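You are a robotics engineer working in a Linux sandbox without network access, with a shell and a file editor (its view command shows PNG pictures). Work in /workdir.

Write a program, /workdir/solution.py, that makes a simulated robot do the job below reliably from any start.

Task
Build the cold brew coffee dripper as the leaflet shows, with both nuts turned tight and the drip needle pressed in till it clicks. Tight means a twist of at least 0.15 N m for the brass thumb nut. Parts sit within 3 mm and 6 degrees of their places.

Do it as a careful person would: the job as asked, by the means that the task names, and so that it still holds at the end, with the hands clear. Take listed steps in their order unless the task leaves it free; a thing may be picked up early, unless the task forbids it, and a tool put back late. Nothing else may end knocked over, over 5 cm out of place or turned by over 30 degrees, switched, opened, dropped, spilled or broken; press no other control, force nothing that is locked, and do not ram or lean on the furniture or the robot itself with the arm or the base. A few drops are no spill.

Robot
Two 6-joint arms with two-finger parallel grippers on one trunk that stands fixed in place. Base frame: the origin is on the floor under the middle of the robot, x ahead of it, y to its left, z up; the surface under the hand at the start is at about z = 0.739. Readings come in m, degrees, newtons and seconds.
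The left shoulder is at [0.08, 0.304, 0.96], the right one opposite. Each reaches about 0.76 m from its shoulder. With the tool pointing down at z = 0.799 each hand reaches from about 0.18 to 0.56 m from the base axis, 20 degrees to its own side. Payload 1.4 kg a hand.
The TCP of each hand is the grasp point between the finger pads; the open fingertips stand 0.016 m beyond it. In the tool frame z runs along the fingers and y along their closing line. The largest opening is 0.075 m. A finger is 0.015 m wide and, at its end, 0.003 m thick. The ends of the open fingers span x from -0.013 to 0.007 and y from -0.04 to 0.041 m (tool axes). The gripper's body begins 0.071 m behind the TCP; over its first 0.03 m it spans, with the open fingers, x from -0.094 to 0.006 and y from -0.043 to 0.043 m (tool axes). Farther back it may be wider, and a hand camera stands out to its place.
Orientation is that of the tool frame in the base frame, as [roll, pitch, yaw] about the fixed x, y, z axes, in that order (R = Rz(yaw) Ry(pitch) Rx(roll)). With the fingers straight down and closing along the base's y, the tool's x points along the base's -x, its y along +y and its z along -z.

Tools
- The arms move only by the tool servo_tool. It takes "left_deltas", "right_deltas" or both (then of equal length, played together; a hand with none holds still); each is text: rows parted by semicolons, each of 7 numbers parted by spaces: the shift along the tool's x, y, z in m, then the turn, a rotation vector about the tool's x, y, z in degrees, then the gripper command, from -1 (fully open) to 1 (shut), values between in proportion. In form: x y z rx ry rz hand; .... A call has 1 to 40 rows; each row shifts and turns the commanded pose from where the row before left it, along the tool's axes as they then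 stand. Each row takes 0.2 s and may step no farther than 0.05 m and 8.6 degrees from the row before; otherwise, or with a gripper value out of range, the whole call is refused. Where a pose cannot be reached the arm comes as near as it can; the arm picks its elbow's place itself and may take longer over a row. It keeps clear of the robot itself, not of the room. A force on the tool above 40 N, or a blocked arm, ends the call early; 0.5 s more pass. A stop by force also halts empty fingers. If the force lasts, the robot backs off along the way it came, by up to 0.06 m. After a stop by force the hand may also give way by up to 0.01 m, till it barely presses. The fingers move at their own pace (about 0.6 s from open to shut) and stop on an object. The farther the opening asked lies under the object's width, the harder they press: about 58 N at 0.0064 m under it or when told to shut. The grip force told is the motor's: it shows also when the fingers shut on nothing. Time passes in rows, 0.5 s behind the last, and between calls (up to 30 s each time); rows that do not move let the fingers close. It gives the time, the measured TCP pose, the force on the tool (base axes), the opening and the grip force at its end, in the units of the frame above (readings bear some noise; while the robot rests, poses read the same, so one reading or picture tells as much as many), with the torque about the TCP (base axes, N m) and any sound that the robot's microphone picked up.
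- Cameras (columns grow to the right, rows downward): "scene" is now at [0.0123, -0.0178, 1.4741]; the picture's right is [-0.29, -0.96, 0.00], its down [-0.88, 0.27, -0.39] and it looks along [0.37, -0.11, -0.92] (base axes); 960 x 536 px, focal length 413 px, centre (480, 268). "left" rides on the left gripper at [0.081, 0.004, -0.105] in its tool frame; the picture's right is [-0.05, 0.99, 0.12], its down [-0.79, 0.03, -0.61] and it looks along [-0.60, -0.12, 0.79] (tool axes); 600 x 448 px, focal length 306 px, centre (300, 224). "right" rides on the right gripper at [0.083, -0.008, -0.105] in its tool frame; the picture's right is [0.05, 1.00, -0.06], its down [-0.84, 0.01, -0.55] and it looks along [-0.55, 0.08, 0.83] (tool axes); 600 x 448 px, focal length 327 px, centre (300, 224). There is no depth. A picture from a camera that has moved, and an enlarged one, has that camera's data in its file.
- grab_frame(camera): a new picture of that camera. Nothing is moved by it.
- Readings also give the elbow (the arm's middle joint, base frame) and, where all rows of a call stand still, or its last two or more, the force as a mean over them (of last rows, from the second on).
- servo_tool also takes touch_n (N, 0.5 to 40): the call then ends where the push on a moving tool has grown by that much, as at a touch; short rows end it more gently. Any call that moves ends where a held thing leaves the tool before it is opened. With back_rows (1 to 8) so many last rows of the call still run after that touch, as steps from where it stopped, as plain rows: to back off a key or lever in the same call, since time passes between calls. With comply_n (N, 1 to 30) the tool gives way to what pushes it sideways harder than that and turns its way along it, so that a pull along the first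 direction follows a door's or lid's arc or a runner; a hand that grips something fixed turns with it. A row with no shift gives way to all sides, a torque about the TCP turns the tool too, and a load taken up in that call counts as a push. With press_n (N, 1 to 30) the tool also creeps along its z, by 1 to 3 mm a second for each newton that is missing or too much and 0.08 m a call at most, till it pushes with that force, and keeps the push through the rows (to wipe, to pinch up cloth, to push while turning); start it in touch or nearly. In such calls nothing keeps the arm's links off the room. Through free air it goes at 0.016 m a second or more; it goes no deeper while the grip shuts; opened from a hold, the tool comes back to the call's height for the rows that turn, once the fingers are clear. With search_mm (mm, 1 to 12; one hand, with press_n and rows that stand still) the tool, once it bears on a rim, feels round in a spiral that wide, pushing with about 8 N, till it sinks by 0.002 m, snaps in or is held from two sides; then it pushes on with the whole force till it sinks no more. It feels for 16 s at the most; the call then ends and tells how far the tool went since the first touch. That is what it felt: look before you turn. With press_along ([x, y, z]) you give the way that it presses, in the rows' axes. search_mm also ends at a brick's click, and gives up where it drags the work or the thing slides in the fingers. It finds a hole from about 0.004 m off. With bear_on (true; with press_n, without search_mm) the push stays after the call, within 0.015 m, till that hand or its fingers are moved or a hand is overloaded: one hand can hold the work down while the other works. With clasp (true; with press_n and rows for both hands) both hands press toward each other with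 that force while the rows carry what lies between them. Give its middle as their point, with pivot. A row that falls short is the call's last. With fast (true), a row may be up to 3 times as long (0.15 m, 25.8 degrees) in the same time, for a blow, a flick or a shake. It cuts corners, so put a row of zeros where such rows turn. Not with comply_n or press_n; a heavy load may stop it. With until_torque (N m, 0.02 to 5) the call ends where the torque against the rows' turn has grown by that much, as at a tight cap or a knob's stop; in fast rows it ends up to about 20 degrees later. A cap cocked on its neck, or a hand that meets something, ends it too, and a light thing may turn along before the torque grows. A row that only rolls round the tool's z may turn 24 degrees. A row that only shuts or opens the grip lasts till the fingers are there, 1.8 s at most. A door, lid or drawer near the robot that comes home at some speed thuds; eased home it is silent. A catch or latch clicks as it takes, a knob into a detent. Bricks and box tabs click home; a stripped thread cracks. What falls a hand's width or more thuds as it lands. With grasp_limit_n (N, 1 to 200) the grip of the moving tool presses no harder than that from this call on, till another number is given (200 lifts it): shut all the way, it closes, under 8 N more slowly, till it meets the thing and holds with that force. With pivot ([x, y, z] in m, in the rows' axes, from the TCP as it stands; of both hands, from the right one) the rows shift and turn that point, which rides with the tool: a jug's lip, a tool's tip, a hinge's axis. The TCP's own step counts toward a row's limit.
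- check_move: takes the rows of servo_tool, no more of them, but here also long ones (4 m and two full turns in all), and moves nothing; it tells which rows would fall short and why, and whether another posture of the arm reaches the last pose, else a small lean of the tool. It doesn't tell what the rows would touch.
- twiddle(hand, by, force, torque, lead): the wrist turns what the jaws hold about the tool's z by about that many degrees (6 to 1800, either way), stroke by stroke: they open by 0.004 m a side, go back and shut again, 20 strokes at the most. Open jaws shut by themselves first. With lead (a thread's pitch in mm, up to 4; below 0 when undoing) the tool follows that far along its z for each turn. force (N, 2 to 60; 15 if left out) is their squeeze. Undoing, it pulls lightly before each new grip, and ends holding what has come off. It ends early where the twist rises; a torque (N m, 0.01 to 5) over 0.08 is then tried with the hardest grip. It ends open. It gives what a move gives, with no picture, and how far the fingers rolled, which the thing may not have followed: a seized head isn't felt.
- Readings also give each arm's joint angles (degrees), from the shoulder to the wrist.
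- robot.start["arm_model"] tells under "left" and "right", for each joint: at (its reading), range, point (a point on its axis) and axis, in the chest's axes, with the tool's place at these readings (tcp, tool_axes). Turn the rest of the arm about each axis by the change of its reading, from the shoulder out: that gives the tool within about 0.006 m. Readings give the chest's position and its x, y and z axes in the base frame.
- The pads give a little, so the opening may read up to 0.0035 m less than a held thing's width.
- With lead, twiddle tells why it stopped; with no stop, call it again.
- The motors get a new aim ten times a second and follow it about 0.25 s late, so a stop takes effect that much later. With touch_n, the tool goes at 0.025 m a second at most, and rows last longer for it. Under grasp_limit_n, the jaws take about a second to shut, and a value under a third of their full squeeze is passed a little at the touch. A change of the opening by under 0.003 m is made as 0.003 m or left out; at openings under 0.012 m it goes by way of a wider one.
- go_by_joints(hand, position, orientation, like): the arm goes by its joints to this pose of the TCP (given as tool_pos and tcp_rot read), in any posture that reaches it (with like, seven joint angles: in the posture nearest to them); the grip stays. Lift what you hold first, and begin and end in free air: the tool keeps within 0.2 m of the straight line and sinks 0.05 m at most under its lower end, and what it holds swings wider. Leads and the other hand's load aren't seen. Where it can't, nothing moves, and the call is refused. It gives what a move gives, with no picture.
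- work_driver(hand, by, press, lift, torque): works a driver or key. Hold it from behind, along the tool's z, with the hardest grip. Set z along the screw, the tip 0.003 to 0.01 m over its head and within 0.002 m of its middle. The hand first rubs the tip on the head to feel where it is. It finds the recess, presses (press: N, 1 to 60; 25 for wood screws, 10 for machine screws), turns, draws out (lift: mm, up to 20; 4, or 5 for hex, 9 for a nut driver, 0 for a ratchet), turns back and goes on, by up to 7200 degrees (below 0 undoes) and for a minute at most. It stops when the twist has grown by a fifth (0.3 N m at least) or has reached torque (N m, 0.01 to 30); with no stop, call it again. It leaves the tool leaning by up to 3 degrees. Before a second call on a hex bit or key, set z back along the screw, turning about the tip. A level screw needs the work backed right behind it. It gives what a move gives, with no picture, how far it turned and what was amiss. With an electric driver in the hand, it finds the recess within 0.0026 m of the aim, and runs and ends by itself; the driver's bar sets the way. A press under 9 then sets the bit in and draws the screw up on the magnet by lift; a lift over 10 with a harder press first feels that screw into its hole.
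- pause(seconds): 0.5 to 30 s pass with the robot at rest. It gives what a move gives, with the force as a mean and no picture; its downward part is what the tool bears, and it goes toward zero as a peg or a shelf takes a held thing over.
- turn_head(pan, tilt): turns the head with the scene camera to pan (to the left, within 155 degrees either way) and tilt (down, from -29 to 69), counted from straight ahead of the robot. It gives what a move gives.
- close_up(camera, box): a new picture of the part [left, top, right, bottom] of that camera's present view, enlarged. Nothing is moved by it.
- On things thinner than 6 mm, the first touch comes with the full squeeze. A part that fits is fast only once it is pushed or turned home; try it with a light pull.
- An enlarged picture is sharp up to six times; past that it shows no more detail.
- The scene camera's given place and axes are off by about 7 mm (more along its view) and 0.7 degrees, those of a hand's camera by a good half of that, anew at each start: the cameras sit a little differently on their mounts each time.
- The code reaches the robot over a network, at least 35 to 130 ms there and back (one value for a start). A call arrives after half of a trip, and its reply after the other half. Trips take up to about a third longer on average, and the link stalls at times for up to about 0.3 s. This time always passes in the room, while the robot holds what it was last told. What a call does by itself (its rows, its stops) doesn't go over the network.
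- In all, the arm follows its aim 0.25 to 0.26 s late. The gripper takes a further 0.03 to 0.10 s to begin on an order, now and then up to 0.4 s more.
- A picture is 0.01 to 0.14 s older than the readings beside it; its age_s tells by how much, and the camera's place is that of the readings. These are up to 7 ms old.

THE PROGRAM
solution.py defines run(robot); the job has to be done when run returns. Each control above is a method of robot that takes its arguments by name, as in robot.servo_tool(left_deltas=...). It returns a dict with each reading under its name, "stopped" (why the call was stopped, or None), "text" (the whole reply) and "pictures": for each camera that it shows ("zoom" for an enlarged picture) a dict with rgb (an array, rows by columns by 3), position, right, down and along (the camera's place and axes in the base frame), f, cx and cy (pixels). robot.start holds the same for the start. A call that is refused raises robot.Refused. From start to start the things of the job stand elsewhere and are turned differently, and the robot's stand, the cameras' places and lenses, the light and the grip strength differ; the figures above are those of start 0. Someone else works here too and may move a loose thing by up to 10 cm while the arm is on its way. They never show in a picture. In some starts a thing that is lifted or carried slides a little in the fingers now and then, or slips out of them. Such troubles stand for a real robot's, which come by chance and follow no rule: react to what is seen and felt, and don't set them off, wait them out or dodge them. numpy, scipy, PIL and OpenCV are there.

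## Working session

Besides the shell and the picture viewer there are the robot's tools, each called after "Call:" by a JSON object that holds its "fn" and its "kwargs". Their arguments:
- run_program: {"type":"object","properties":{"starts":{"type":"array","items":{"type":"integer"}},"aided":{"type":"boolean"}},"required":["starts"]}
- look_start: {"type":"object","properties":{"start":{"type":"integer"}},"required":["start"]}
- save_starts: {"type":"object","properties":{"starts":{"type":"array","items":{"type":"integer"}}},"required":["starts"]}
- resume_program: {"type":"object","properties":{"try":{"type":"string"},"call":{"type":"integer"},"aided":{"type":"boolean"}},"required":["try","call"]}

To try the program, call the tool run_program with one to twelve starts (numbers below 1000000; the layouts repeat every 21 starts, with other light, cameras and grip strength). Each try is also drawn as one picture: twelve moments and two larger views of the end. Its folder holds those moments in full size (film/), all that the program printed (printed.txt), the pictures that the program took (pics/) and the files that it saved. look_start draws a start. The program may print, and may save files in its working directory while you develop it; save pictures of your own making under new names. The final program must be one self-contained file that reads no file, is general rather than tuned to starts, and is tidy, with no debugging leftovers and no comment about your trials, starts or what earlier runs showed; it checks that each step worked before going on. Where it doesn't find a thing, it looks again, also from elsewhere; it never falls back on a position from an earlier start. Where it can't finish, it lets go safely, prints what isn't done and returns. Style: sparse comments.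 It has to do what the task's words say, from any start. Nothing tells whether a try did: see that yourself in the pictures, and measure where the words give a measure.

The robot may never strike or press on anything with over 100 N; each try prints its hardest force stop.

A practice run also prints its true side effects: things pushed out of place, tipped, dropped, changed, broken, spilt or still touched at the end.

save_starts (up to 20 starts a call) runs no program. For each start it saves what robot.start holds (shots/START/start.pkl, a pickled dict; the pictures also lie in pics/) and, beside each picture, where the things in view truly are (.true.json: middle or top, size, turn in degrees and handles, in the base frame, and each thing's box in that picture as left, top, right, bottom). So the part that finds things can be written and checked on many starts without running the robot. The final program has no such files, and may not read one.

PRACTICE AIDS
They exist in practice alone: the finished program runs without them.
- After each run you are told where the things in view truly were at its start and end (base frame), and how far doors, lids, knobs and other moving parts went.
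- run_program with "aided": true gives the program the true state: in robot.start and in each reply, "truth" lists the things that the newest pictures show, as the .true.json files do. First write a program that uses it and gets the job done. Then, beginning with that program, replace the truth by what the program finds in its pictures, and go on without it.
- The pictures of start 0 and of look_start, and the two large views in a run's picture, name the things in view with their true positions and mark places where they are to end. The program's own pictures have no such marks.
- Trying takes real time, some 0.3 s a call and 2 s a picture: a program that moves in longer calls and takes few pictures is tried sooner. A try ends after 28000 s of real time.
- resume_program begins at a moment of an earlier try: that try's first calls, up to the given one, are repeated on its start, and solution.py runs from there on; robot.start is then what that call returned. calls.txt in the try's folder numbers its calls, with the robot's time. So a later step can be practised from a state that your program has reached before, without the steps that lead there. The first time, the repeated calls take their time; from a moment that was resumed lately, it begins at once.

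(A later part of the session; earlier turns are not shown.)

Call:
{"fn": "run_program", "kwargs": {"starts": [528,530,537,538,539,540,541,542,543,544,545,546], "aided": false}}

```text
start 528: the program ran to its end; ended at 1049 s after 654 calls; force stops 0; side effects: none; picture: runs/056_start528/film.png
truly, at the start (base frame, m): dripper base middle [0.414, 0.225, 0.752], turned -99.0 degrees; long post middle [0.571, 0.521, 0.818], turned 96.0 degrees; short post middle [0.574, 0.478, 0.8], turned 180.0 degrees; long post middle [0.568, 0.564, 0.818], turned -167.0 degrees; short post middle [0.578, 0.435, 0.8], turned 84.0 degrees; dripper shelf middle [0.437, 0.076, 0.76], turned 154.0 degrees; dripper shelf middle [0.433, -0.058, 0.76], turned 0.0 degrees; cork cup middle [0.261, 0.57, 0.755], turned 171.0 degrees; coffee beaker middle [0.393, 0.367, 0.78], turned 24.0 degrees; beaker funnel middle [0.643, -0.036, 0.751], turned 33.0 degrees; amber grounds glass middle [0.452, 0.402, 0.769], turned 154.0 degrees; steel filter middle [0.582, 0.275, 0.763], turned -39.0 degrees; shower dish middle [0.339, 0.52, 0.748], turned 106.0 degrees; blue water flask middle [0.592, 0.18, 0.776], turned 140.0 degrees; flask lid middle [0.566, -0.245, 0.747], turned -30.0 degrees; brass thumb nut middle [0.28, -0.034, 0.748], turned -11.0 degrees
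truly, at the end (base frame, m): dripper base middle [0.414, 0.225, 0.752], turned -99.0 degrees; long post middle [0.404, 0.159, 0.825], turned 79.0 degrees; short post middle [0.424, 0.292, 0.927], turned 167.0 degrees; long post middle [0.424, 0.292, 0.825], turned 169.0 degrees; short post middle [0.404, 0.158, 0.927], turned 77.0 degrees; dripper shelf middle [0.414, 0.225, 0.88], turned 81.0 degrees; dripper shelf middle [0.414, 0.225, 0.955], turned -99.0 degrees; cork cup middle [0.414, 0.226, 0.766], turned 105.0 degrees; coffee beaker middle [0.414, 0.227, 0.795], turned -2.0 degrees; beaker funnel middle [0.415, 0.227, 0.838], turned 65.0 degrees; amber grounds glass middle [0.414, 0.225, 0.888], turned 127.0 degrees; steel filter middle [0.415, 0.225, 0.886], turned -20.0 degrees; shower dish middle [0.414, 0.224, 0.921], turned 55.0 degrees; blue water flask middle [0.414, 0.225, 0.975], turned 170.0 degrees; flask lid middle [0.414, 0.226, 1.013], turned 93.0 degrees; brass thumb nut middle [0.404, 0.158, 0.968], turned -32.0 degrees
The dripper is built.

start 530: the program ran to its end; ended at 1144 s after 680 calls; force stops 0; side effects: none; picture: runs/056_start530/film.png
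truly, at the start (base frame, m): dripper base middle [0.447, -0.061, 0.755], turned -99.0 degrees; long post middle [0.633, 0.191, 0.821], turned 95.0 degrees; short post middle [0.642, 0.149, 0.803], turned 112.0 degrees; long post middle [0.624, 0.233, 0.821], turned -165.0 degrees; short post middle [0.652, 0.107, 0.803], turned 14.0 degrees; dripper shelf middle [0.567, -0.21, 0.763], turned 162.0 degrees; dripper shelf middle [0.562, -0.324, 0.763], turned -175.0 degrees; cork cup middle [0.254, -0.321, 0.758], turned 163.0 degrees; coffee beaker middle [0.527, 0.156, 0.783], turned 31.0 degrees; beaker funnel middle [0.579, 0.013, 0.754], turned 150.0 degrees; amber grounds glass middle [0.613, -0.052, 0.773], turned 19.0 degrees; steel filter middle [0.381, 0.279, 0.767], turned -72.0 degrees; shower dish middle [0.395, 0.357, 0.752], turned 37.0 degrees; blue water flask middle [0.512, 0.286, 0.779], turned -147.0 degrees; flask lid middle [0.305, 0.119, 0.751], turned 91.0 degrees; brass thumb nut middle [0.402, -0.457, 0.751], turned -91.0 degrees
truly, at the end (base frame, m): dripper base middle [0.447, -0.061, 0.755], turned -99.0 degrees; long post middle [0.458, 0.005, 0.828], turned 78.0 degrees; short post middle [0.436, -0.127, 0.931], turned 166.0 degrees; long post middle [0.436, -0.128, 0.828], turned 169.0 degrees; short post middle [0.458, 0.006, 0.931], turned -14.0 degrees; dripper shelf middle [0.447, -0.061, 0.959], turned -99.0 degrees; dripper shelf middle [0.447, -0.061, 0.884], turned -99.0 degrees; cork cup middle [0.447, -0.061, 0.769], turned 170.0 degrees; coffee beaker middle [0.448, -0.062, 0.798], turned 5.0 degrees; beaker funnel middle [0.449, -0.062, 0.841], turned 136.0 degrees; amber grounds glass middle [0.448, -0.06, 0.892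], turned 12.0 degrees; steel filter middle [0.448, -0.06, 0.889], turned -65.0 degrees; shower dish middle [0.448, -0.06, 0.924], turned -15.0 degrees; blue water flask middle [0.448, -0.061, 0.979], turned 171.0 degrees; flask lid middle [0.448, -0.061, 1.017], turned 63.0 degrees; brass thumb nut middle [0.436, -0.127, 0.971], turned -104.0 degrees
The dripper is built.

start 537: the program ran to its end; ended at 1061 s after 626 calls; force stops 0; side effects: none; picture: runs/056_start537/film.png
truly, at the start (base frame, m): dripper base middle [0.305, 0.124, 0.751], turned -169.0 degrees; long post middle [0.605, 0.34, 0.823], turned -14.0 degrees; short post middle [0.6, 0.294, 0.803], turned -175.0 degrees; long post middle [0.609, 0.386, 0.823], turned 90.0 degrees; short post middle [0.595, 0.247, 0.803], turned 74.0 degrees; dripper shelf middle [0.442, -0.051, 0.758], turned -40.0 degrees; dripper shelf middle [0.439, -0.148, 0.758], turned -41.0 degrees; cork cup middle [0.482, 0.298, 0.754], turned 90.0 degrees; coffee beaker middle [0.522, 0.135, 0.781], turned 47.0 degrees; beaker funnel middle [0.398, 0.414, 0.75], turned 151.0 degrees; amber grounds glass middle [0.781, 0.349, 0.77], turned 148.0 degrees; steel filter middle [0.397, 0.293, 0.763], turned 22.0 degrees; shower dish middle [0.596, 0.556, 0.747], turned -139.0 degrees; blue water flask middle [0.309, -0.314, 0.777], turned -28.0 degrees; flask lid middle [0.559, -0.297, 0.746], turned 169.0 degrees; brass thumb nut middle [0.496, -0.245, 0.746], turned -70.0 degrees
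truly, at the end (base frame, m): dripper base middle [0.305, 0.124, 0.751], turned -169.0 degrees; short post middle [0.233, 0.11, 0.941], turned 97.0 degrees; long post middle [0.233, 0.11, 0.83], turned 9.0 degrees; dripper shelf middle [0.305, 0.124, 0.89], turned 11.0 degrees; dripper shelf middle [0.305, 0.124, 0.971], turned 11.0 degrees; cork cup middle [0.305, 0.123, 0.766], turned 38.0 degrees; coffee beaker middle [0.306, 0.123, 0.797], turned 31.0 degrees; amber grounds glass middle [0.305, 0.123, 0.899], turned -55.0 degrees; shower dish middle [0.305, 0.124, 0.934], turned 159.0 degrees; blue water flask middle [0.305, 0.125, 0.993], turned -25.0 degrees; flask lid middle [0.305, 0.125, 1.034], turned -132.0 degrees; brass thumb nut middle [0.376, 0.138, 0.984], turned -96.0 degrees; brass thumb nut middle [0.233, 0.11, 0.984], turned -130.0 degrees; drip needle middle [0.305, 0.125, 1.009], turned 125.0 degrees
The dripper is built.

start 538: the program ran to its end; ended at 991 s after 601 calls; force stops 0; side effects: none; picture: runs/056_start538/film.png
truly, at the start (base frame, m): dripper base middle [0.343, 0.011, 0.754], turned -166.0 degrees; long post middle [0.594, 0.275, 0.822], turned 70.0 degrees; short post middle [0.578, 0.234, 0.803], turned -100.0 degrees; long post middle [0.609, 0.316, 0.822], turned -102.0 degrees; short post middle [0.563, 0.193, 0.803], turned -107.0 degrees; dripper shelf middle [0.498, -0.173, 0.762], turned 18.0 degrees; dripper shelf middle [0.513, -0.275, 0.76], turned 0.0 degrees; cork cup middle [0.411, -0.341, 0.757], turned 167.0 degrees; coffee beaker middle [0.492, 0.483, 0.783], turned 6.0 degrees; beaker funnel middle [0.355, 0.3, 0.753], turned 179.0 degrees; amber grounds glass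 middle [0.689, 0.436, 0.772], turned 39.0 degrees; steel filter middle [0.314, 0.209, 0.766], turned 77.0 degrees; shower dish middle [0.64, -0.038, 0.75], turned 69.0 degrees; blue water flask middle [0.786, 0.307, 0.779], turned -76.0 degrees; flask lid middle [0.484, 0.39, 0.75], turned -108.0 degrees; brass thumb nut middle [0.537, 0.106, 0.75], turned -44.0 degrees
truly, at the end (base frame, m): dripper base middle [0.343, 0.011, 0.754], turned -166.0 degrees; long post middle [0.276, -0.005, 0.828], turned 12.0 degrees; short post middle [0.276, -0.005, 0.933], turned -170.0 degrees; short post middle [0.409, 0.027, 0.933], turned -171.0 degrees; dripper shelf middle [0.343, 0.011, 0.885], turned 14.0 degrees; dripper shelf middle [0.342, 0.011, 0.962], turned 14.0 degrees; cork cup middle [0.343, 0.012, 0.769], turned -151.0 degrees; coffee beaker middle [0.342, 0.012, 0.798], turned -62.0 degrees; beaker funnel middle [0.342, 0.012, 0.842], turned 133.0 degrees; amber grounds glass middle [0.343, 0.01, 0.893], turned -18.0 degrees; shower dish middle [0.343, 0.011, 0.926], turned 92.0 degrees; blue water flask middle [0.343, 0.011, 0.982], turned -42.0 degrees; flask lid middle [0.342, 0.011, 1.021], turned -166.0 degrees; brass thumb nut middle [0.409, 0.027, 0.974], turned -166.0 degrees; brass thumb nut middle [0.276, -0.005, 0.974], turned 123.0 degrees; drip needle middle [0.343, 0.011, 0.997], turned 108.0 degrees
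The dripper is built.

start 539: the program ran to its end; ended at 1036 s after 593 calls; force stops 0; side effects: none; picture: runs/056_start539/film.png
truly, at the start (base frame, m): dripper base middle [0.251, 0.052, 0.75], turned 41.0 degrees; long post middle [0.57, 0.303, 0.822], turned 64.0 degrees; short post middle [0.553, 0.259, 0.802], turned -14.0 degrees; long post middle [0.587, 0.347, 0.822], turned 165.0 degrees; short post middle [0.537, 0.215, 0.802], turned 69.0 degrees; dripper shelf middle [0.459, -0.161, 0.751], turned -4.0 degrees; dripper shelf middle [0.47, -0.243, 0.757], turned -5.0 degrees; cork cup middle [0.289, 0.242, 0.753], turned -168.0 degrees; coffee beaker middle [0.771, 0.388, 0.78], turned -89.0 degrees; beaker funnel middle [0.475, 0.491, 0.749], turned -15.0 degrees; amber grounds glass middle [0.282, 0.389, 0.769], turned -111.0 degrees; steel filter middle [0.478, 0.313, 0.762], turned -23.0 degrees; shower dish middle [0.456, 0.123, 0.746], turned -169.0 degrees; blue water flask middle [0.293, -0.239, 0.776], turned -40.0 degrees; flask lid middle [0.401, -0.423, 0.745], turned 77.0 degrees; brass thumb nut middle [0.228, -0.177, 0.745], turned -85.0 degrees
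truly, at the end (base frame, m): dripper base middle [0.251, 0.052, 0.75], turned 41.0 degrees; long post middle [0.195, 0.004, 0.83], turned -50.0 degrees; short post middle [0.195, 0.004, 0.942], turned -53.0 degrees; dripper shelf middle [0.251, 0.052, 0.972], turned 41.0 degrees; dripper shelf middle [0.251, 0.052, 0.89], turned 41.0 degrees; cork cup middle [0.251, 0.051, 0.765], turned 152.0 degrees; coffee beaker middle [0.252, 0.05, 0.797], turned -163.0 degrees; beaker funnel middle [0.251, 0.05, 0.844], turned -92.0 degrees; amber grounds glass middle [0.251, 0.052, 0.899], turned 175.0 degrees; steel filter middle [0.251, 0.052, 0.897], turned -78.0 degrees; shower dish middle [0.251, 0.052, 0.935], turned 162.0 degrees; blue water flask middle [0.252, 0.053, 0.994], turned -40.0 degrees; flask lid middle [0.252, 0.053, 1.036], turned 158.0 degrees; brass thumb nut middle [0.306, 0.101, 0.986], turned 159.0 degrees; brass thumb nut middle [0.195, 0.004, 0.986], turned -99.0 degrees; drip needle middle [0.252, 0.053, 1.011], turned 97.0 degrees
The dripper is built.

start 540: the program ran to its end; ended at 1360 s after 947 calls; force stops 0; side effects: none; picture: runs/056_start540/film.png
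truly, at the start (base frame, m): dripper base middle [0.307, 0.097, 0.759], turned -180.0 degrees; long post middle [0.526, 0.343, 0.829], turned 159.0 degrees; short post middle [0.504, 0.303, 0.809], turned 70.0 degrees; long post middle [0.549, 0.383, 0.829], turned 61.0 degrees; short post middle [0.481, 0.263, 0.809], turned -130.0 degrees; dripper shelf middle [0.462, -0.08, 0.767], turned -3.0 degrees; dripper shelf middle [0.422, -0.194, 0.767], turned -37.0 degrees; cork cup middle [0.421, 0.333, 0.762], turned 70.0 degrees; coffee beaker middle [0.59, -0.096, 0.788], turned 93.0 degrees; beaker funnel middle [0.36, 0.447, 0.757], turned 144.0 degrees; amber grounds glass middle [0.223, 0.262, 0.777], turned -14.0 degrees; steel filter middle [0.604, 0.123, 0.771], turned 125.0 degrees; shower dish middle [0.671, 0.377, 0.755], turned 97.0 degrees; blue water flask middle [0.476, 0.609, 0.784], turned 161.0 degrees; flask lid middle [0.565, -0.338, 0.754], turned -107.0 degrees; brass thumb nut middle [0.325, -0.16, 0.754], turned 125.0 degrees
truly, at the end (base frame, m): dripper base middle [0.307, 0.097, 0.759], turned -180.0 degrees; long post middle [0.235, 0.097, 0.836], turned 88.0 degrees; short post middle [0.378, 0.097, 0.944], turned -4.0 degrees; long post middle [0.378, 0.097, 0.836], turned -2.0 degrees; short post middle [0.235, 0.096, 0.944], turned 177.0 degrees; dripper shelf middle [0.307, 0.097, 0.974], turned 0.0 degrees; dripper shelf middle [0.307, 0.097, 0.895], turned 0.0 degrees; cork cup middle [0.308, 0.097, 0.774], turned -36.0 degrees; coffee beaker middle [0.308, 0.098, 0.804], turned 140.0 degrees; beaker funnel middle [0.308, 0.097, 0.85], turned 78.0 degrees; amber grounds glass middle [0.307, 0.097, 0.903], turned -86.0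 degrees; steel filter middle [0.307, 0.096, 0.901], turned 103.0 degrees; shower dish middle [0.307, 0.097, 0.937], turned 51.0 degrees; blue water flask middle [0.476, 0.609, 0.784], turned 161.0 degrees; flask lid middle [0.565, -0.338, 0.754], turned -107.0 degrees; brass thumb nut middle [0.378, 0.097, 0.987], turned 169.0 degrees
Stopped, as the nut isn't between the fingers. Not done: nut, flask, needle, lid

start 541: the program ran to its end; ended at 1116 s after 689 calls; force stops 0; side effects: none; picture: runs/056_start541/film.png
truly, at the start (base frame, m): dripper base middle [0.405, -0.024, 0.748], turned 155.0 degrees; long post middle [0.609, 0.183, 0.82], turned -73.0 degrees; short post middle [0.62, 0.137, 0.8], turned 92.0 degrees; long post middle [0.598, 0.229, 0.82], turned 98.0 degrees; short post middle [0.63, 0.092, 0.8], turned 2.0 degrees; dripper shelf middle [0.548, -0.179, 0.757], turned -32.0 degrees; dripper shelf middle [0.529, -0.289, 0.757], turned 158.0 degrees; cork cup middle [0.781, 0.274, 0.751], turned 63.0 degrees; coffee beaker middle [0.342, 0.188, 0.778], turned 29.0 degrees; beaker funnel middle [0.605, -0.054, 0.747], turned -137.0 degrees; amber grounds glass middle [0.468, 0.299, 0.767], turned -154.0 degrees; steel filter middle [0.34, -0.151, 0.76], turned 123.0 degrees; shower dish middle [0.415, -0.38, 0.744], turned -81.0 degrees; blue water flask middle [0.291, 0.306, 0.774], turned 162.0 degrees; flask lid middle [0.486, 0.2, 0.743], turned -138.0 degrees; brass thumb nut middle [0.619, -0.42, 0.743], turned -142.0 degrees
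truly, at the end (base frame, m): dripper base middle [0.405, -0.024, 0.748], turned 155.0 degrees; long post middle [0.339, 0.008, 0.827], turned -118.0 degrees; short post middle [0.471, -0.055, 0.939], turned 61.0 degrees; long post middle [0.471, -0.055, 0.827], turned 63.0 degrees; short post middle [0.339, 0.008, 0.939], turned -30.0 degrees; dripper shelf middle [0.405, -0.024, 0.969], turned -25.0 degrees; dripper shelf middle [0.405, -0.024, 0.888], turned 154.0 degrees; cork cup middle [0.405, -0.023, 0.763], turned -62.0 degrees; coffee beaker middle [0.405, -0.023, 0.794], turned 112.0 degrees; beaker funnel middle [0.405, -0.022, 0.841], turned -123.0 degrees; amber grounds glass middle [0.405, -0.023, 0.896], turned 163.0 degrees; steel filter middle [0.404, -0.024, 0.894], turned 134.0 degrees; shower dish middle [0.404, -0.024, 0.931], turned -31.0 degrees; blue water flask middle [0.405, -0.025, 0.991], turned 177.0 degrees; flask lid middle [0.406, -0.025, 1.032], turned -168.0 degrees; brass thumb nut middle [0.471, -0.055, 0.982], turned -78.0 degrees
The dripper is built.

start 542: the program ran to its end; ended at 1069 s after 669 calls; force stops 0; side effects: none; picture: runs/056_start542/film.png
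truly, at the start (base frame, m): dripper base middle [0.481, 0.106, 0.757], turned -176.0 degrees; long post middle [0.62, 0.362, 0.831], turned -10.0 degrees; short post middle [0.612, 0.314, 0.811], turned 70.0 degrees; long post middle [0.628, 0.409, 0.831], turned -16.0 degrees; short post middle [0.604, 0.266, 0.811], turned 1.0 degrees; dripper shelf middle [0.513, -0.041, 0.765], turned -33.0 degrees; dripper shelf middle [0.494, -0.165, 0.765], turned 155.0 degrees; cork cup middle [0.427, 0.544, 0.76], turned 6.0 degrees; coffee beaker middle [0.473, 0.381, 0.788], turned 84.0 degrees; beaker funnel middle [0.259, 0.313, 0.756], turned -35.0 degrees; amber grounds glass middle [0.39, 0.276, 0.777], turned -33.0 degrees; steel filter middle [0.639, -0.135, 0.77], turned -180.0 degrees; shower dish middle [0.319, 0.18, 0.753], turned -148.0 degrees; blue water flask middle [0.294, 0.502, 0.784], turned 144.0 degrees; flask lid middle [0.336, -0.137, 0.752], turned -153.0 degrees; brass thumb nut middle [0.408, -0.221, 0.752], turned -86.0 degrees
truly, at the end (base frame, m): dripper base middle [0.481, 0.106, 0.757], turned -176.0 degrees; long post middle [0.556, 0.111, 0.839], turned 91.0 degrees; short post middle [0.556, 0.112, 0.954], turned 89.0 degrees; long post middle [0.405, 0.102, 0.839], turned 2.0 degrees; short post middle [0.405, 0.101, 0.954], turned 0.0 degrees; dripper shelf middle [0.48, 0.107, 0.901], turned 4.0 degrees; dripper shelf middle [0.481, 0.107, 0.986], turned -176.0 degrees; cork cup middle [0.481, 0.106, 0.773], turned -55.0 degrees; coffee beaker middle [0.482, 0.106, 0.805], turned 48.0 degrees; amber grounds glass middle [0.481, 0.107, 0.91], turned -54.0 degrees; steel filter middle [0.481, 0.107, 0.908], turned -152.0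 degrees; shower dish middle [0.48, 0.107, 0.947], turned -134.0 degrees; blue water flask middle [0.481, 0.106, 1.008], turned 48.0 degrees; flask lid middle [0.481, 0.106, 1.051], turned -120.0 degrees; brass thumb nut middle [0.556, 0.112, 1.0], turned -178.0 degrees; brass thumb nut middle [0.405, 0.101, 1.0], turned -136.0 degrees
The dripper is built.

start 543: the program ran to its end; ended at 1345 s after 825 calls; force stops 0; side effects: none; picture: runs/056_start543/film.png
truly, at the start (base frame, m): dripper base middle [0.533, 0.1, 0.755], turned -7.0 degrees; long post middle [0.593, 0.295, 0.821], turned 102.0 degrees; short post middle [0.596, 0.252, 0.802], turned 100.0 degrees; long post middle [0.59, 0.338, 0.821], turned 94.0 degrees; short post middle [0.599, 0.209, 0.802], turned -168.0 degrees; dripper shelf middle [0.457, -0.135, 0.763], turned -53.0 degrees; dripper shelf middle [0.372, -0.211, 0.763], turned 148.0 degrees; cork cup middle [0.356, 0.345, 0.757], turned 102.0 degrees; coffee beaker middle [0.501, 0.517, 0.782], turned 110.0 degrees; beaker funnel middle [0.282, -0.271, 0.753], turned -11.0 degrees; steel filter middle [0.479, 0.37, 0.766], turned -120.0 degrees; shower dish middle [0.228, 0.134, 0.751], turned 17.0 degrees; blue water flask middle [0.529, -0.032, 0.778], turned 56.0 degrees; flask lid middle [0.572, -0.359, 0.75], turned -148.0 degrees; brass thumb nut middle [0.244, -0.051, 0.75], turned 58.0 degrees; brass thumb nut middle [0.312, 0.128, 0.75], turned -10.0 degrees
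truly, at the end (base frame, m): dripper base middle [0.533, 0.1, 0.755], turned -7.0 degrees; long post middle [0.6, 0.092, 0.827], turned 82.0 degrees; short post middle [0.6, 0.092, 0.93], turned 79.0 degrees; long post middle [0.466, 0.109, 0.827], turned 80.0 degrees; short post middle [0.466, 0.109, 0.93], turned 168.0 degrees; dripper shelf middle [0.533, 0.1, 0.883], turned -7.0 degrees; dripper shelf middle [0.533, 0.101, 0.958], turned 173.0 degrees; cork cup middle [0.534, 0.1, 0.769], turned 71.0 degrees; coffee beaker middle [0.534, 0.099, 0.797], turned 60.0 degrees; beaker funnel middle [0.534, 0.098, 0.84], turned 34.0 degrees; amber grounds glass middle [0.533, 0.1, 0.891], turned -40.0 degrees; steel filter middle [0.533, 0.1, 0.888], turned -155.0 degrees; shower dish middle [0.532, 0.097, 0.927], turned 83.0 degrees; blue water flask middle [0.532, 0.101, 0.978], turned 69.0 degrees; flask lid middle [0.532, 0.101, 1.016], turned -83.0 degrees; brass thumb nut middle [0.6, 0.092, 0.97], turned 76.0 degrees
The dripper is built.

start 544: the program ran to its end; ended at 1274 s after 763 calls; force stops 0; side effects: none; picture: runs/056_start544/film.png
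truly, at the start (base frame, m): dripper base middle [0.438, 0.12, 0.761], turned -100.0 degrees; long post middle [0.597, 0.384, 0.827], turned -3.0 degrees; short post middle [0.585, 0.348, 0.809], turned -88.0 degrees; long post middle [0.593, 0.427, 0.827], turned 104.0 degrees; short post middle [0.605, 0.299, 0.809], turned -95.0 degrees; dripper shelf middle [0.52, -0.058, 0.771], turned -17.0 degrees; dripper shelf middle [0.492, -0.158, 0.771], turned -158.0 degrees; cork cup middle [0.32, 0.188, 0.764], turned 74.0 degrees; coffee beaker middle [0.237, 0.333, 0.789], turned -140.0 degrees; beaker funnel middle [0.473, 0.268, 0.76], turned -87.0 degrees; amber grounds glass middle [0.377, -0.287, 0.779], turned -120.0 degrees; steel filter middle [0.632, 0.177, 0.772], turned -162.0 degrees; shower dish middle [0.303, 0.51, 0.758], turned 114.0 degrees; blue water flask middle [0.399, 0.448, 0.785], turned -12.0 degrees; flask lid middle [0.644, -0.07, 0.757], turned -18.0 degrees; brass thumb nut middle [0.578, 0.082, 0.757], turned 127.0 degrees
truly, at the end (base frame, m): dripper base middle [0.438, 0.12, 0.761], turned -100.0 degrees; long post middle [0.427, 0.055, 0.834], turned -11.0 degrees; short post middle [0.427, 0.055, 0.936], turned -104.0 degrees; long post middle [0.449, 0.187, 0.834], turned 77.0 degrees; short post middle [0.449, 0.187, 0.936], turned -104.0 degrees; dripper shelf middle [0.438, 0.121, 0.963], turned -100.0 degrees; dripper shelf middle [0.438, 0.121, 0.889], turned -100.0 degrees; cork cup middle [0.438, 0.12, 0.775], turned 71.0 degrees; coffee beaker middle [0.437, 0.12, 0.804], turned -147.0 degrees; beaker funnel middle [0.437, 0.121, 0.847], turned -108.0 degrees; amber grounds glass middle [0.438, 0.12, 0.897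], turned -68.0 degrees; steel filter middle [0.437, 0.12, 0.895], turned -153.0 degrees; shower dish middle [0.438, 0.12, 0.929], turned 32.0 degrees; blue water flask middle [0.438, 0.121, 0.983], turned -61.0 degrees; flask lid middle [0.439, 0.121, 1.021], turned 9.0 degrees; brass thumb nut middle [0.449, 0.187, 0.976], turned 98.0 degrees
The dripper is built.

start 545: the program ran to its end; ended at 1292 s after 727 calls; force stops 0; side effects: none; picture: runs/056_start545/film.png
truly, at the start (base frame, m): dripper base middle [0.556, 0.071, 0.749], turned 104.0 degrees; long post middle [0.427, 0.317, 0.816], turned -81.0 degrees; short post middle [0.428, 0.273, 0.797], turned -10.0 degrees; long post middle [0.427, 0.36, 0.816], turned 90.0 degrees; short post middle [0.444, 0.225, 0.797], turned -94.0 degrees; dripper shelf middle [0.515, -0.138, 0.758], turned -42.0 degrees; dripper shelf middle [0.471, -0.264, 0.758], turned -38.0 degrees; cork cup middle [0.288, 0.517, 0.751], turned 50.0 degrees; coffee beaker middle [0.512, 0.518, 0.777], turned -84.0 degrees; beaker funnel middle [0.643, -0.267, 0.747], turned -166.0 degrees; amber grounds glass middle [0.25, 0.332, 0.766], turned 180.0 degrees; steel filter middle [0.375, -0.134, 0.76], turned -44.0 degrees; shower dish middle [0.558, -0.362, 0.745], turned 98.0 degrees; blue water flask middle [0.213, 0.132, 0.773], turned -68.0 degrees; flask lid middle [0.66, 0.471, 0.744], turned 19.0 degrees; brass thumb nut middle [0.277, 0.382, 0.744], turned -129.0 degrees
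truly, at the end (base frame, m): dripper base middle [0.556, 0.071, 0.749], turned 104.0 degrees; long post middle [0.573, 0.004, 0.823], turned -77.0 degrees; short post middle [0.539, 0.137, 0.927], turned 10.0 degrees; long post middle [0.539, 0.137, 0.823], turned 101.0 degrees; short post middle [0.572, 0.004, 0.927], turned -170.0 degrees; dripper shelf middle [0.556, 0.071, 0.879], turned -76.0 degrees; dripper shelf middle [0.556, 0.071, 0.956], turned -76.0 degrees; cork cup middle [0.556, 0.071, 0.763], turned -34.0 degrees; coffee beaker middle [0.557, 0.071, 0.792], turned -135.0 degrees; beaker funnel middle [0.558, 0.071, 0.836], turned -133.0 degrees; amber grounds glass middle [0.556, 0.071, 0.887], turned 70.0 degrees; steel filter middle [0.556, 0.071, 0.885], turned -14.0 degrees; shower dish middle [0.556, 0.07, 0.92], turned 157.0 degrees; blue water flask middle [0.556, 0.072, 0.976], turned -177.0 degrees; flask lid middle [0.556, 0.071, 1.015], turned -22.0 degrees; brass thumb nut middle [0.539, 0.137, 0.968], turned 122.0 degrees
The dripper is built.

start 546: the program ran to its end; ended at 954 s after 596 calls; force stops 0; side effects: none; picture: runs/056_start546/film.png
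truly, at the start (base frame, m): dripper base middle [0.34, -0.094, 0.751], turned 158.0 degrees; long post middle [0.594, 0.16, 0.817], turned 37.0 degrees; short post middle [0.621, 0.126, 0.799], turned -153.0 degrees; long post middle [0.568, 0.194, 0.817], turned 132.0 degrees; short post middle [0.647, 0.091, 0.799], turned -153.0 degrees; dripper shelf middle [0.404, -0.267, 0.759], turned 22.0 degrees; dripper shelf middle [0.417, -0.369, 0.759], turned 7.0 degrees; cork cup middle [0.363, 0.232, 0.754], turned 92.0 degrees; coffee beaker middle [0.513, -0.195, 0.778], turned -154.0 degrees; beaker funnel middle [0.596, -0.047, 0.749], turned 152.0 degrees; amber grounds glass middle [0.333, 0.144, 0.768], turned -126.0 degrees; steel filter middle [0.245, -0.319, 0.762], turned -57.0 degrees; shower dish middle [0.278, -0.606, 0.747], turned -30.0 degrees; blue water flask middle [0.511, -0.013, 0.775], turned -23.0 degrees; flask lid middle [0.289, 0.312, 0.746], turned 169.0 degrees; brass thumb nut middle [0.389, -0.533, 0.746], turned 91.0 degrees
truly, at the end (base frame, m): dripper base middle [0.34, -0.094, 0.751], turned 158.0 degrees; long post middle [0.278, -0.068, 0.823], turned 65.0 degrees; short post middle [0.402, -0.119, 0.926], turned -117.0 degrees; short post middle [0.278, -0.068, 0.926], turned -117.0 degrees; dripper shelf middle [0.34, -0.094, 0.954], turned -22.0 degrees; dripper shelf middle [0.34, -0.094, 0.879], turned -22.0 degrees; cork cup middle [0.34, -0.094, 0.765], turned 64.0 degrees; coffee beaker middle [0.34, -0.094, 0.793], turned -131.0 degrees; beaker funnel middle [0.34, -0.094, 0.836], turned -167.0 degrees; amber grounds glass middle [0.34, -0.094, 0.887], turned -149.0 degrees; shower dish middle [0.339, -0.094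, 0.919], turned 61.0 degrees; blue water flask middle [0.34, -0.094, 0.974], turned -44.0 degrees; flask lid middle [0.34, -0.094, 1.012], turned 136.0 degrees; brass thumb nut middle [0.402, -0.119, 0.966], turned -52.0 degrees; brass thumb nut middle [0.278, -0.068, 0.966], turned 60.0 degrees; drip needle middle [0.34, -0.094, 0.989], turned 171.0 degrees
The dripper is built.
```

```bash
cd /workdir && ls runs/056_start543 runs/056_start543/film && ls runs/056_start543/pics | wc -l && ls runs/056_start543/pics | tail -12 && head -5 runs/056_start543/calls.txt | cut -c1-250
```

```text
runs/056_start543:
calls.txt
film
film.png
pics
printed.txt
solution.py

runs/056_start543/film:
00_0s.png
01_47s.png
02_100s.png
03_151s.png
04_237s.png
05_331s.png
06_510s.png
07_703s.png
08_872s.png
09_984s.png
10_1217s.png
11_1345s.png
604
868_zoom.json
868_zoom.png
869_zoom.json
869_zoom.png
871_zoom.json
871_zoom.png
872_zoom.json
872_zoom.png
881_zoom.json
881_zoom.png
882_zoom.json
882_zoom.png
1 3.1 s servo_tool
2 6.1 s servo_tool
3 7.2 s turn_head
4 8.3 s pause
5 8.4 s grab_frame
```

View /workdir/runs/056_start543/film.png

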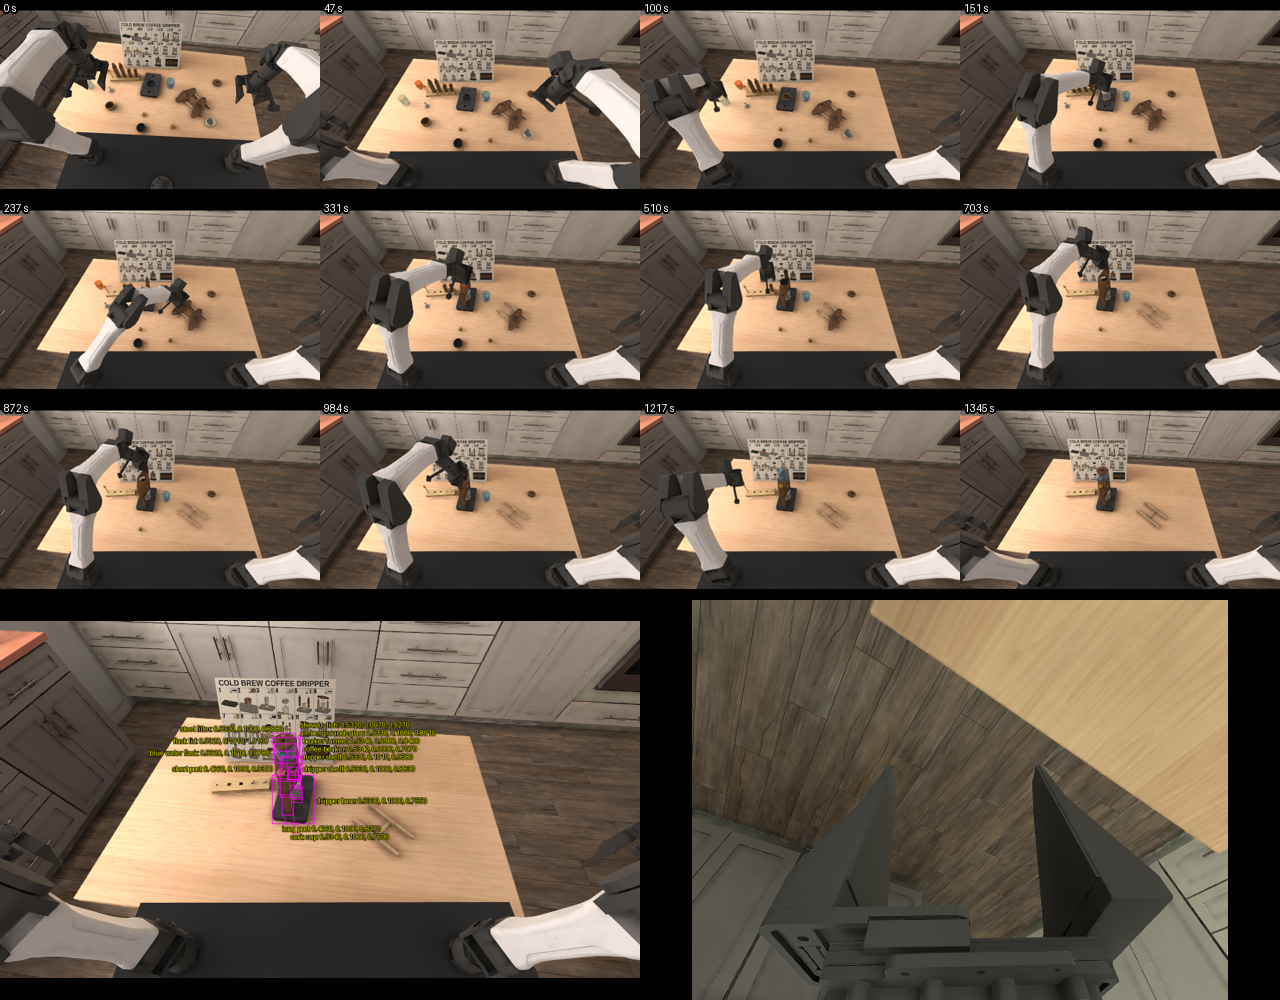

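View /workdir/runs/056_start540/film.png

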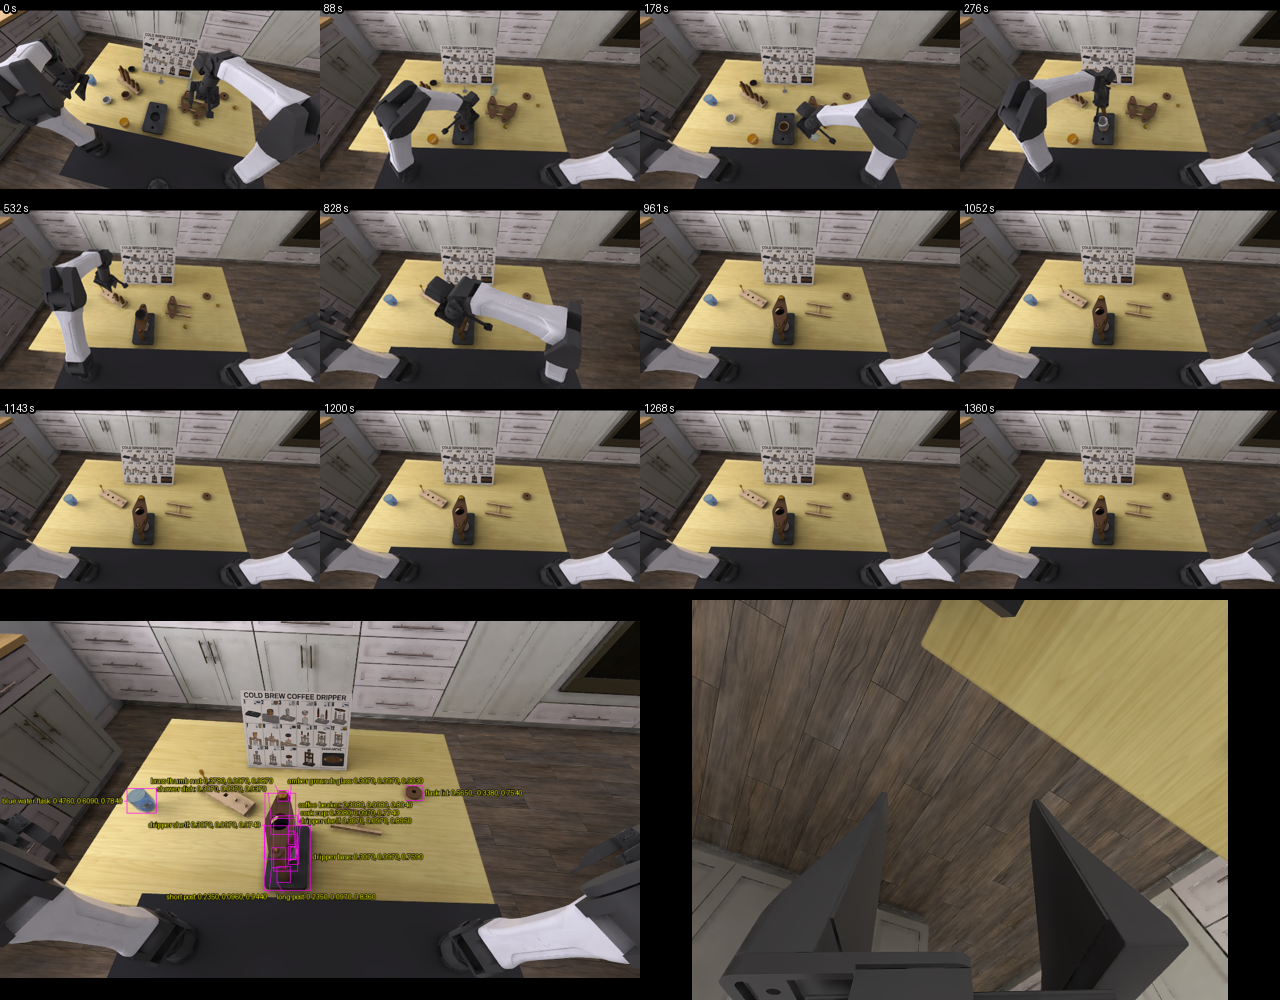

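```bash
cd /workdir && cat tools/pp.py; awk '$2>=850 && $2<=990' runs/056_start540/calls.txt | awk '{printf "%s:%s:%s ", $1,$2,substr($4,1,5)} END{print ""}'; ls runs/056_start540/pics | grep png | tr '\n' ' ' | sed 's/.png//g;s/_zoom/z/g' | cut -c1-3000
```

```text
import sys,glob,cv2,numpy as np
d=sys.argv[1];ims=[]
for n in sys.argv[2:]:
    f=glob.glob(f'{d}/pics/{int(n):03d}_*.png')[0];im=cv2.imread(f);im=cv2.resize(im,(int(im.shape[1]*400/im.shape[0]),400));im=cv2.copyMakeBorder(im[:,max(0,(im.shape[1]-540)//2):][:,:540],0,0,0,max(0,540-im.shape[1]),0);cv2.putText(im,n,(5,20),0,.7,(0,255,255),2);ims.append(im)
while len(ims)%3: ims.append(ims[0]*0)
cv2.imwrite('/workdir/pics/m.png',np.vstack([np.hstack(ims[k:k+3]) for k in range(0,len(ims),3)]))
582:851.2:servo 583:853.2:servo 584:853.2:close 585:853.3:close 586:855.8:servo 587:855.8:close 588:855.9:close 589:857.9:servo 590:859.0:servo 591:860.2:servo 592:862.1:servo 593:863.5:servo 594:863.6:close 595:870.5:servo 596:874.8:servo 597:874.9:close 598:875.0:close 599:877.4:servo 600:881.8:servo 601:885.8:servo 602:896.6:servo 603:900.5:servo 604:913.9:servo 605:915.5:servo 606:916.7:servo 607:916.7:close 608:925.0:servo 609:925.0:grab_ 610:925.1:close 611:925.2:close 612:925.2:close 613:925.3:close 614:925.4:close 615:925.5:close 616:928.2:pause 617:928.9:go_by 618:929.7:go_by 619:929.8:grab_ 620:929.9:close 621:930.0:close 622:930.0:close 623:930.1:close 624:930.2:close 625:930.3:close 626:937.3:servo 627:937.4:close 628:937.5:close 629:940.3:servo 630:945.0:servo 631:946.6:servo 632:947.8:servo 633:947.9:close 634:956.0:servo 635:956.1:grab_ 636:956.2:close 637:956.3:close 638:956.3:close 639:956.5:close 640:956.5:close 641:956.6:close 642:959.3:pause 643:960.1:go_by 644:960.8:go_by 645:961.0:grab_ 646:961.1:close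 647:961.2:close 648:961.2:close 649:961.3:close 650:961.4:close 651:961.5:close 652:967.8:servo 653:967.9:close 654:968.0:close 655:970.5:servo 656:975.4:servo 657:977.0:servo 658:978.2:servo 659:978.3:close 660:986.5:servo 661:986.6:grab_ 662:986.6:close 663:986.7:close 664:986.8:close 665:986.9:close 666:987.0:close 667:987.0:close 668:989.7:pause 
000_left 000_right 000_scene 006_scene 007z 008z 009z 010z 011z 012z 015_left 017_left 020_left 022_left 026_right 029_right 031_right 034_right 038z 039z 049z 050z 053z 054z 057z 058z 060z 061z 068z 069z 074z 075z 090_scene 091z 092z 093z 094z 095z 096z 099z 100z 106_scene 107z 108z 109z 110z 111z 112z 113z 116z 117z 120z 121z 131z 132z 137z 138z 146z 147z 150z 151z 153z 154z 156z 157z 160z 161z 170z 171z 174z 175z 182z 183z 187z 188z 193z 194z 196z 197z 204z 205z 208z 209z 212z 213z 215z 216z 223z 224z 226z 227z 232z 233z 236z 237z 240z 241z 243z 244z 250z 251z 255z 256z 262z 263z 269z 270z 273z 274z 276z 277z 279z 280z 284z 285z 289z 290z 292z 293z 297z 298z 301z 302z 304z 305z 312z 313z 316z 317z 319z 320z 326z 327z 330z 331z 334z 335z 342z 343z 346z 347z 354z 355z 358z 359z 361z 362z 371z 372z 374z 375z 378z 379z 385z 386z 390z 391z 399z 400z 402z 403z 412z 413z 416z 417z 422z 423z 426z 427z 432z 433z 435z 436z 439z 440z 446z 447z 450z 451z 456z 457z 459z 460z 463z 464z 466z 467z 473z 474z 477z 478z 486z 487z 490z 491z 498z 499z 502z 510z 511z 514z 515z 517z 518z 520z 521z 526z 527z 530z 531z 549z 550z 575z 576z 579z 580z 583z 584z 587z 588z 595z 596z 599z 600z 602z 603z 609z 611z 612z 615z 616z 618z 619z 621z 622z 627z 629z 630z 633z 634z 636z 637z 643z 647z 648z 657z 660_scene 661z 662z 663z 664z 665z 666z 670_scene 671z 672z 673z 674z 675z 676z 678z 679z 684z 686_scene 687z 688z 689z 690z 691z 692z 696_scene 697z 698z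 699z 700z 701z 702z 704z 705z 710z 712_scene 713z 714z 715z 716z 717z 718z 722_scene 723z 724z 725z 726z 727z 728z 730z 731z 736z 738_scene 739z 740z 741z 742z 743z 744z 748_scene 749z 750z 751z 752z 753z 754z 756z 757z 762z 764_scene 765z 766z 767z 768z 769z 770z 774_scene 775z 776z 777z 778z 779z 780z 782z 783z 788z 790_scene 791z 792z 793z 794z 795z 796z 800_scene 801z 802z 803z 804z 805z 806z 808z 809z 815z 817_scene 818z 819z 820z 821z 822z 823z 827_scene 828z 829z 830z 831z 832z 833z 835z 836z 841z 843_scene 844z 845z 846z 847z 848z 849z 853_scene 854z 855z 856z 857z 858z 859z 861z 862z 867z 869_scene 870z 871z 872z 873z 874z 875z 879_scene 880z 881z 882z 883z 884z 885z 887z 888z 894z 896_scene 897z 898z 899z 900z 901z 902z 906_scene 907z 908z 909z 910z 911z 912z 914z 915z 920z 925_scene 926z 927z 928z 929z 930z 931z 933z 934z 939z 944_scene 945z 946z 947z 948z 949z 950z 952z 953z 958z 963_scene 964z 965z 966z 967z 968z 969z 971z 972z 977z 982_scene 983z 984z 985z 986z 987z 988z 990z 991z 997z 
```

```bash
cd /workdir && cat runs/056_start540/pics/$(ls runs/056_start540/pics | grep json | sed -n 200p)
```

```text
{"position": [0.0296, 0.0, 1.4875], "right": [0.0003, -1.0, 0.0], "down": [-0.8292, -0.0003, -0.5589], "along": [0.5589, 0.0002, -0.8292], "f": 1846.4, "cx": 762.0, "cy": 279.5, "age_s": 0.118}
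```

```bash
cd /workdir && python tools/pp.py runs/056_start540 611 621 622 627 629 630 636 637 643 647 648 657; awk '$1>=550 && $1<=598' runs/056_start540/calls.txt | awk '{printf "%s:%s:%s ", $1,$2,substr($4,1,5)} END{print ""}'
```

```text
550:823.5:servo 551:823.6:close 552:823.6:close 553:826.1:servo 554:826.1:close 555:826.2:close 556:828.3:servo 557:829.4:servo 558:830.6:servo 559:832.0:servo 560:832.0:close 561:833.3:servo 562:833.4:close 563:833.5:close 564:835.0:servo 565:837.0:servo 566:837.1:close 567:837.2:close 568:839.6:servo 569:839.7:close 570:839.8:close 571:842.5:servo 572:842.6:close 573:842.6:close 574:844.7:servo 575:845.9:servo 576:847.1:servo 577:848.5:servo 578:848.5:close 579:849.6:servo 580:849.7:close 581:849.8:close 582:851.2:servo 583:853.2:servo 584:853.2:close 585:853.3:close 586:855.8:servo 587:855.8:close 588:855.9:close 589:857.9:servo 590:859.0:servo 591:860.2:servo 592:862.1:servo 593:863.5:servo 594:863.6:close 595:870.5:servo 596:874.8:servo 597:874.9:close 598:875.0:close 
```

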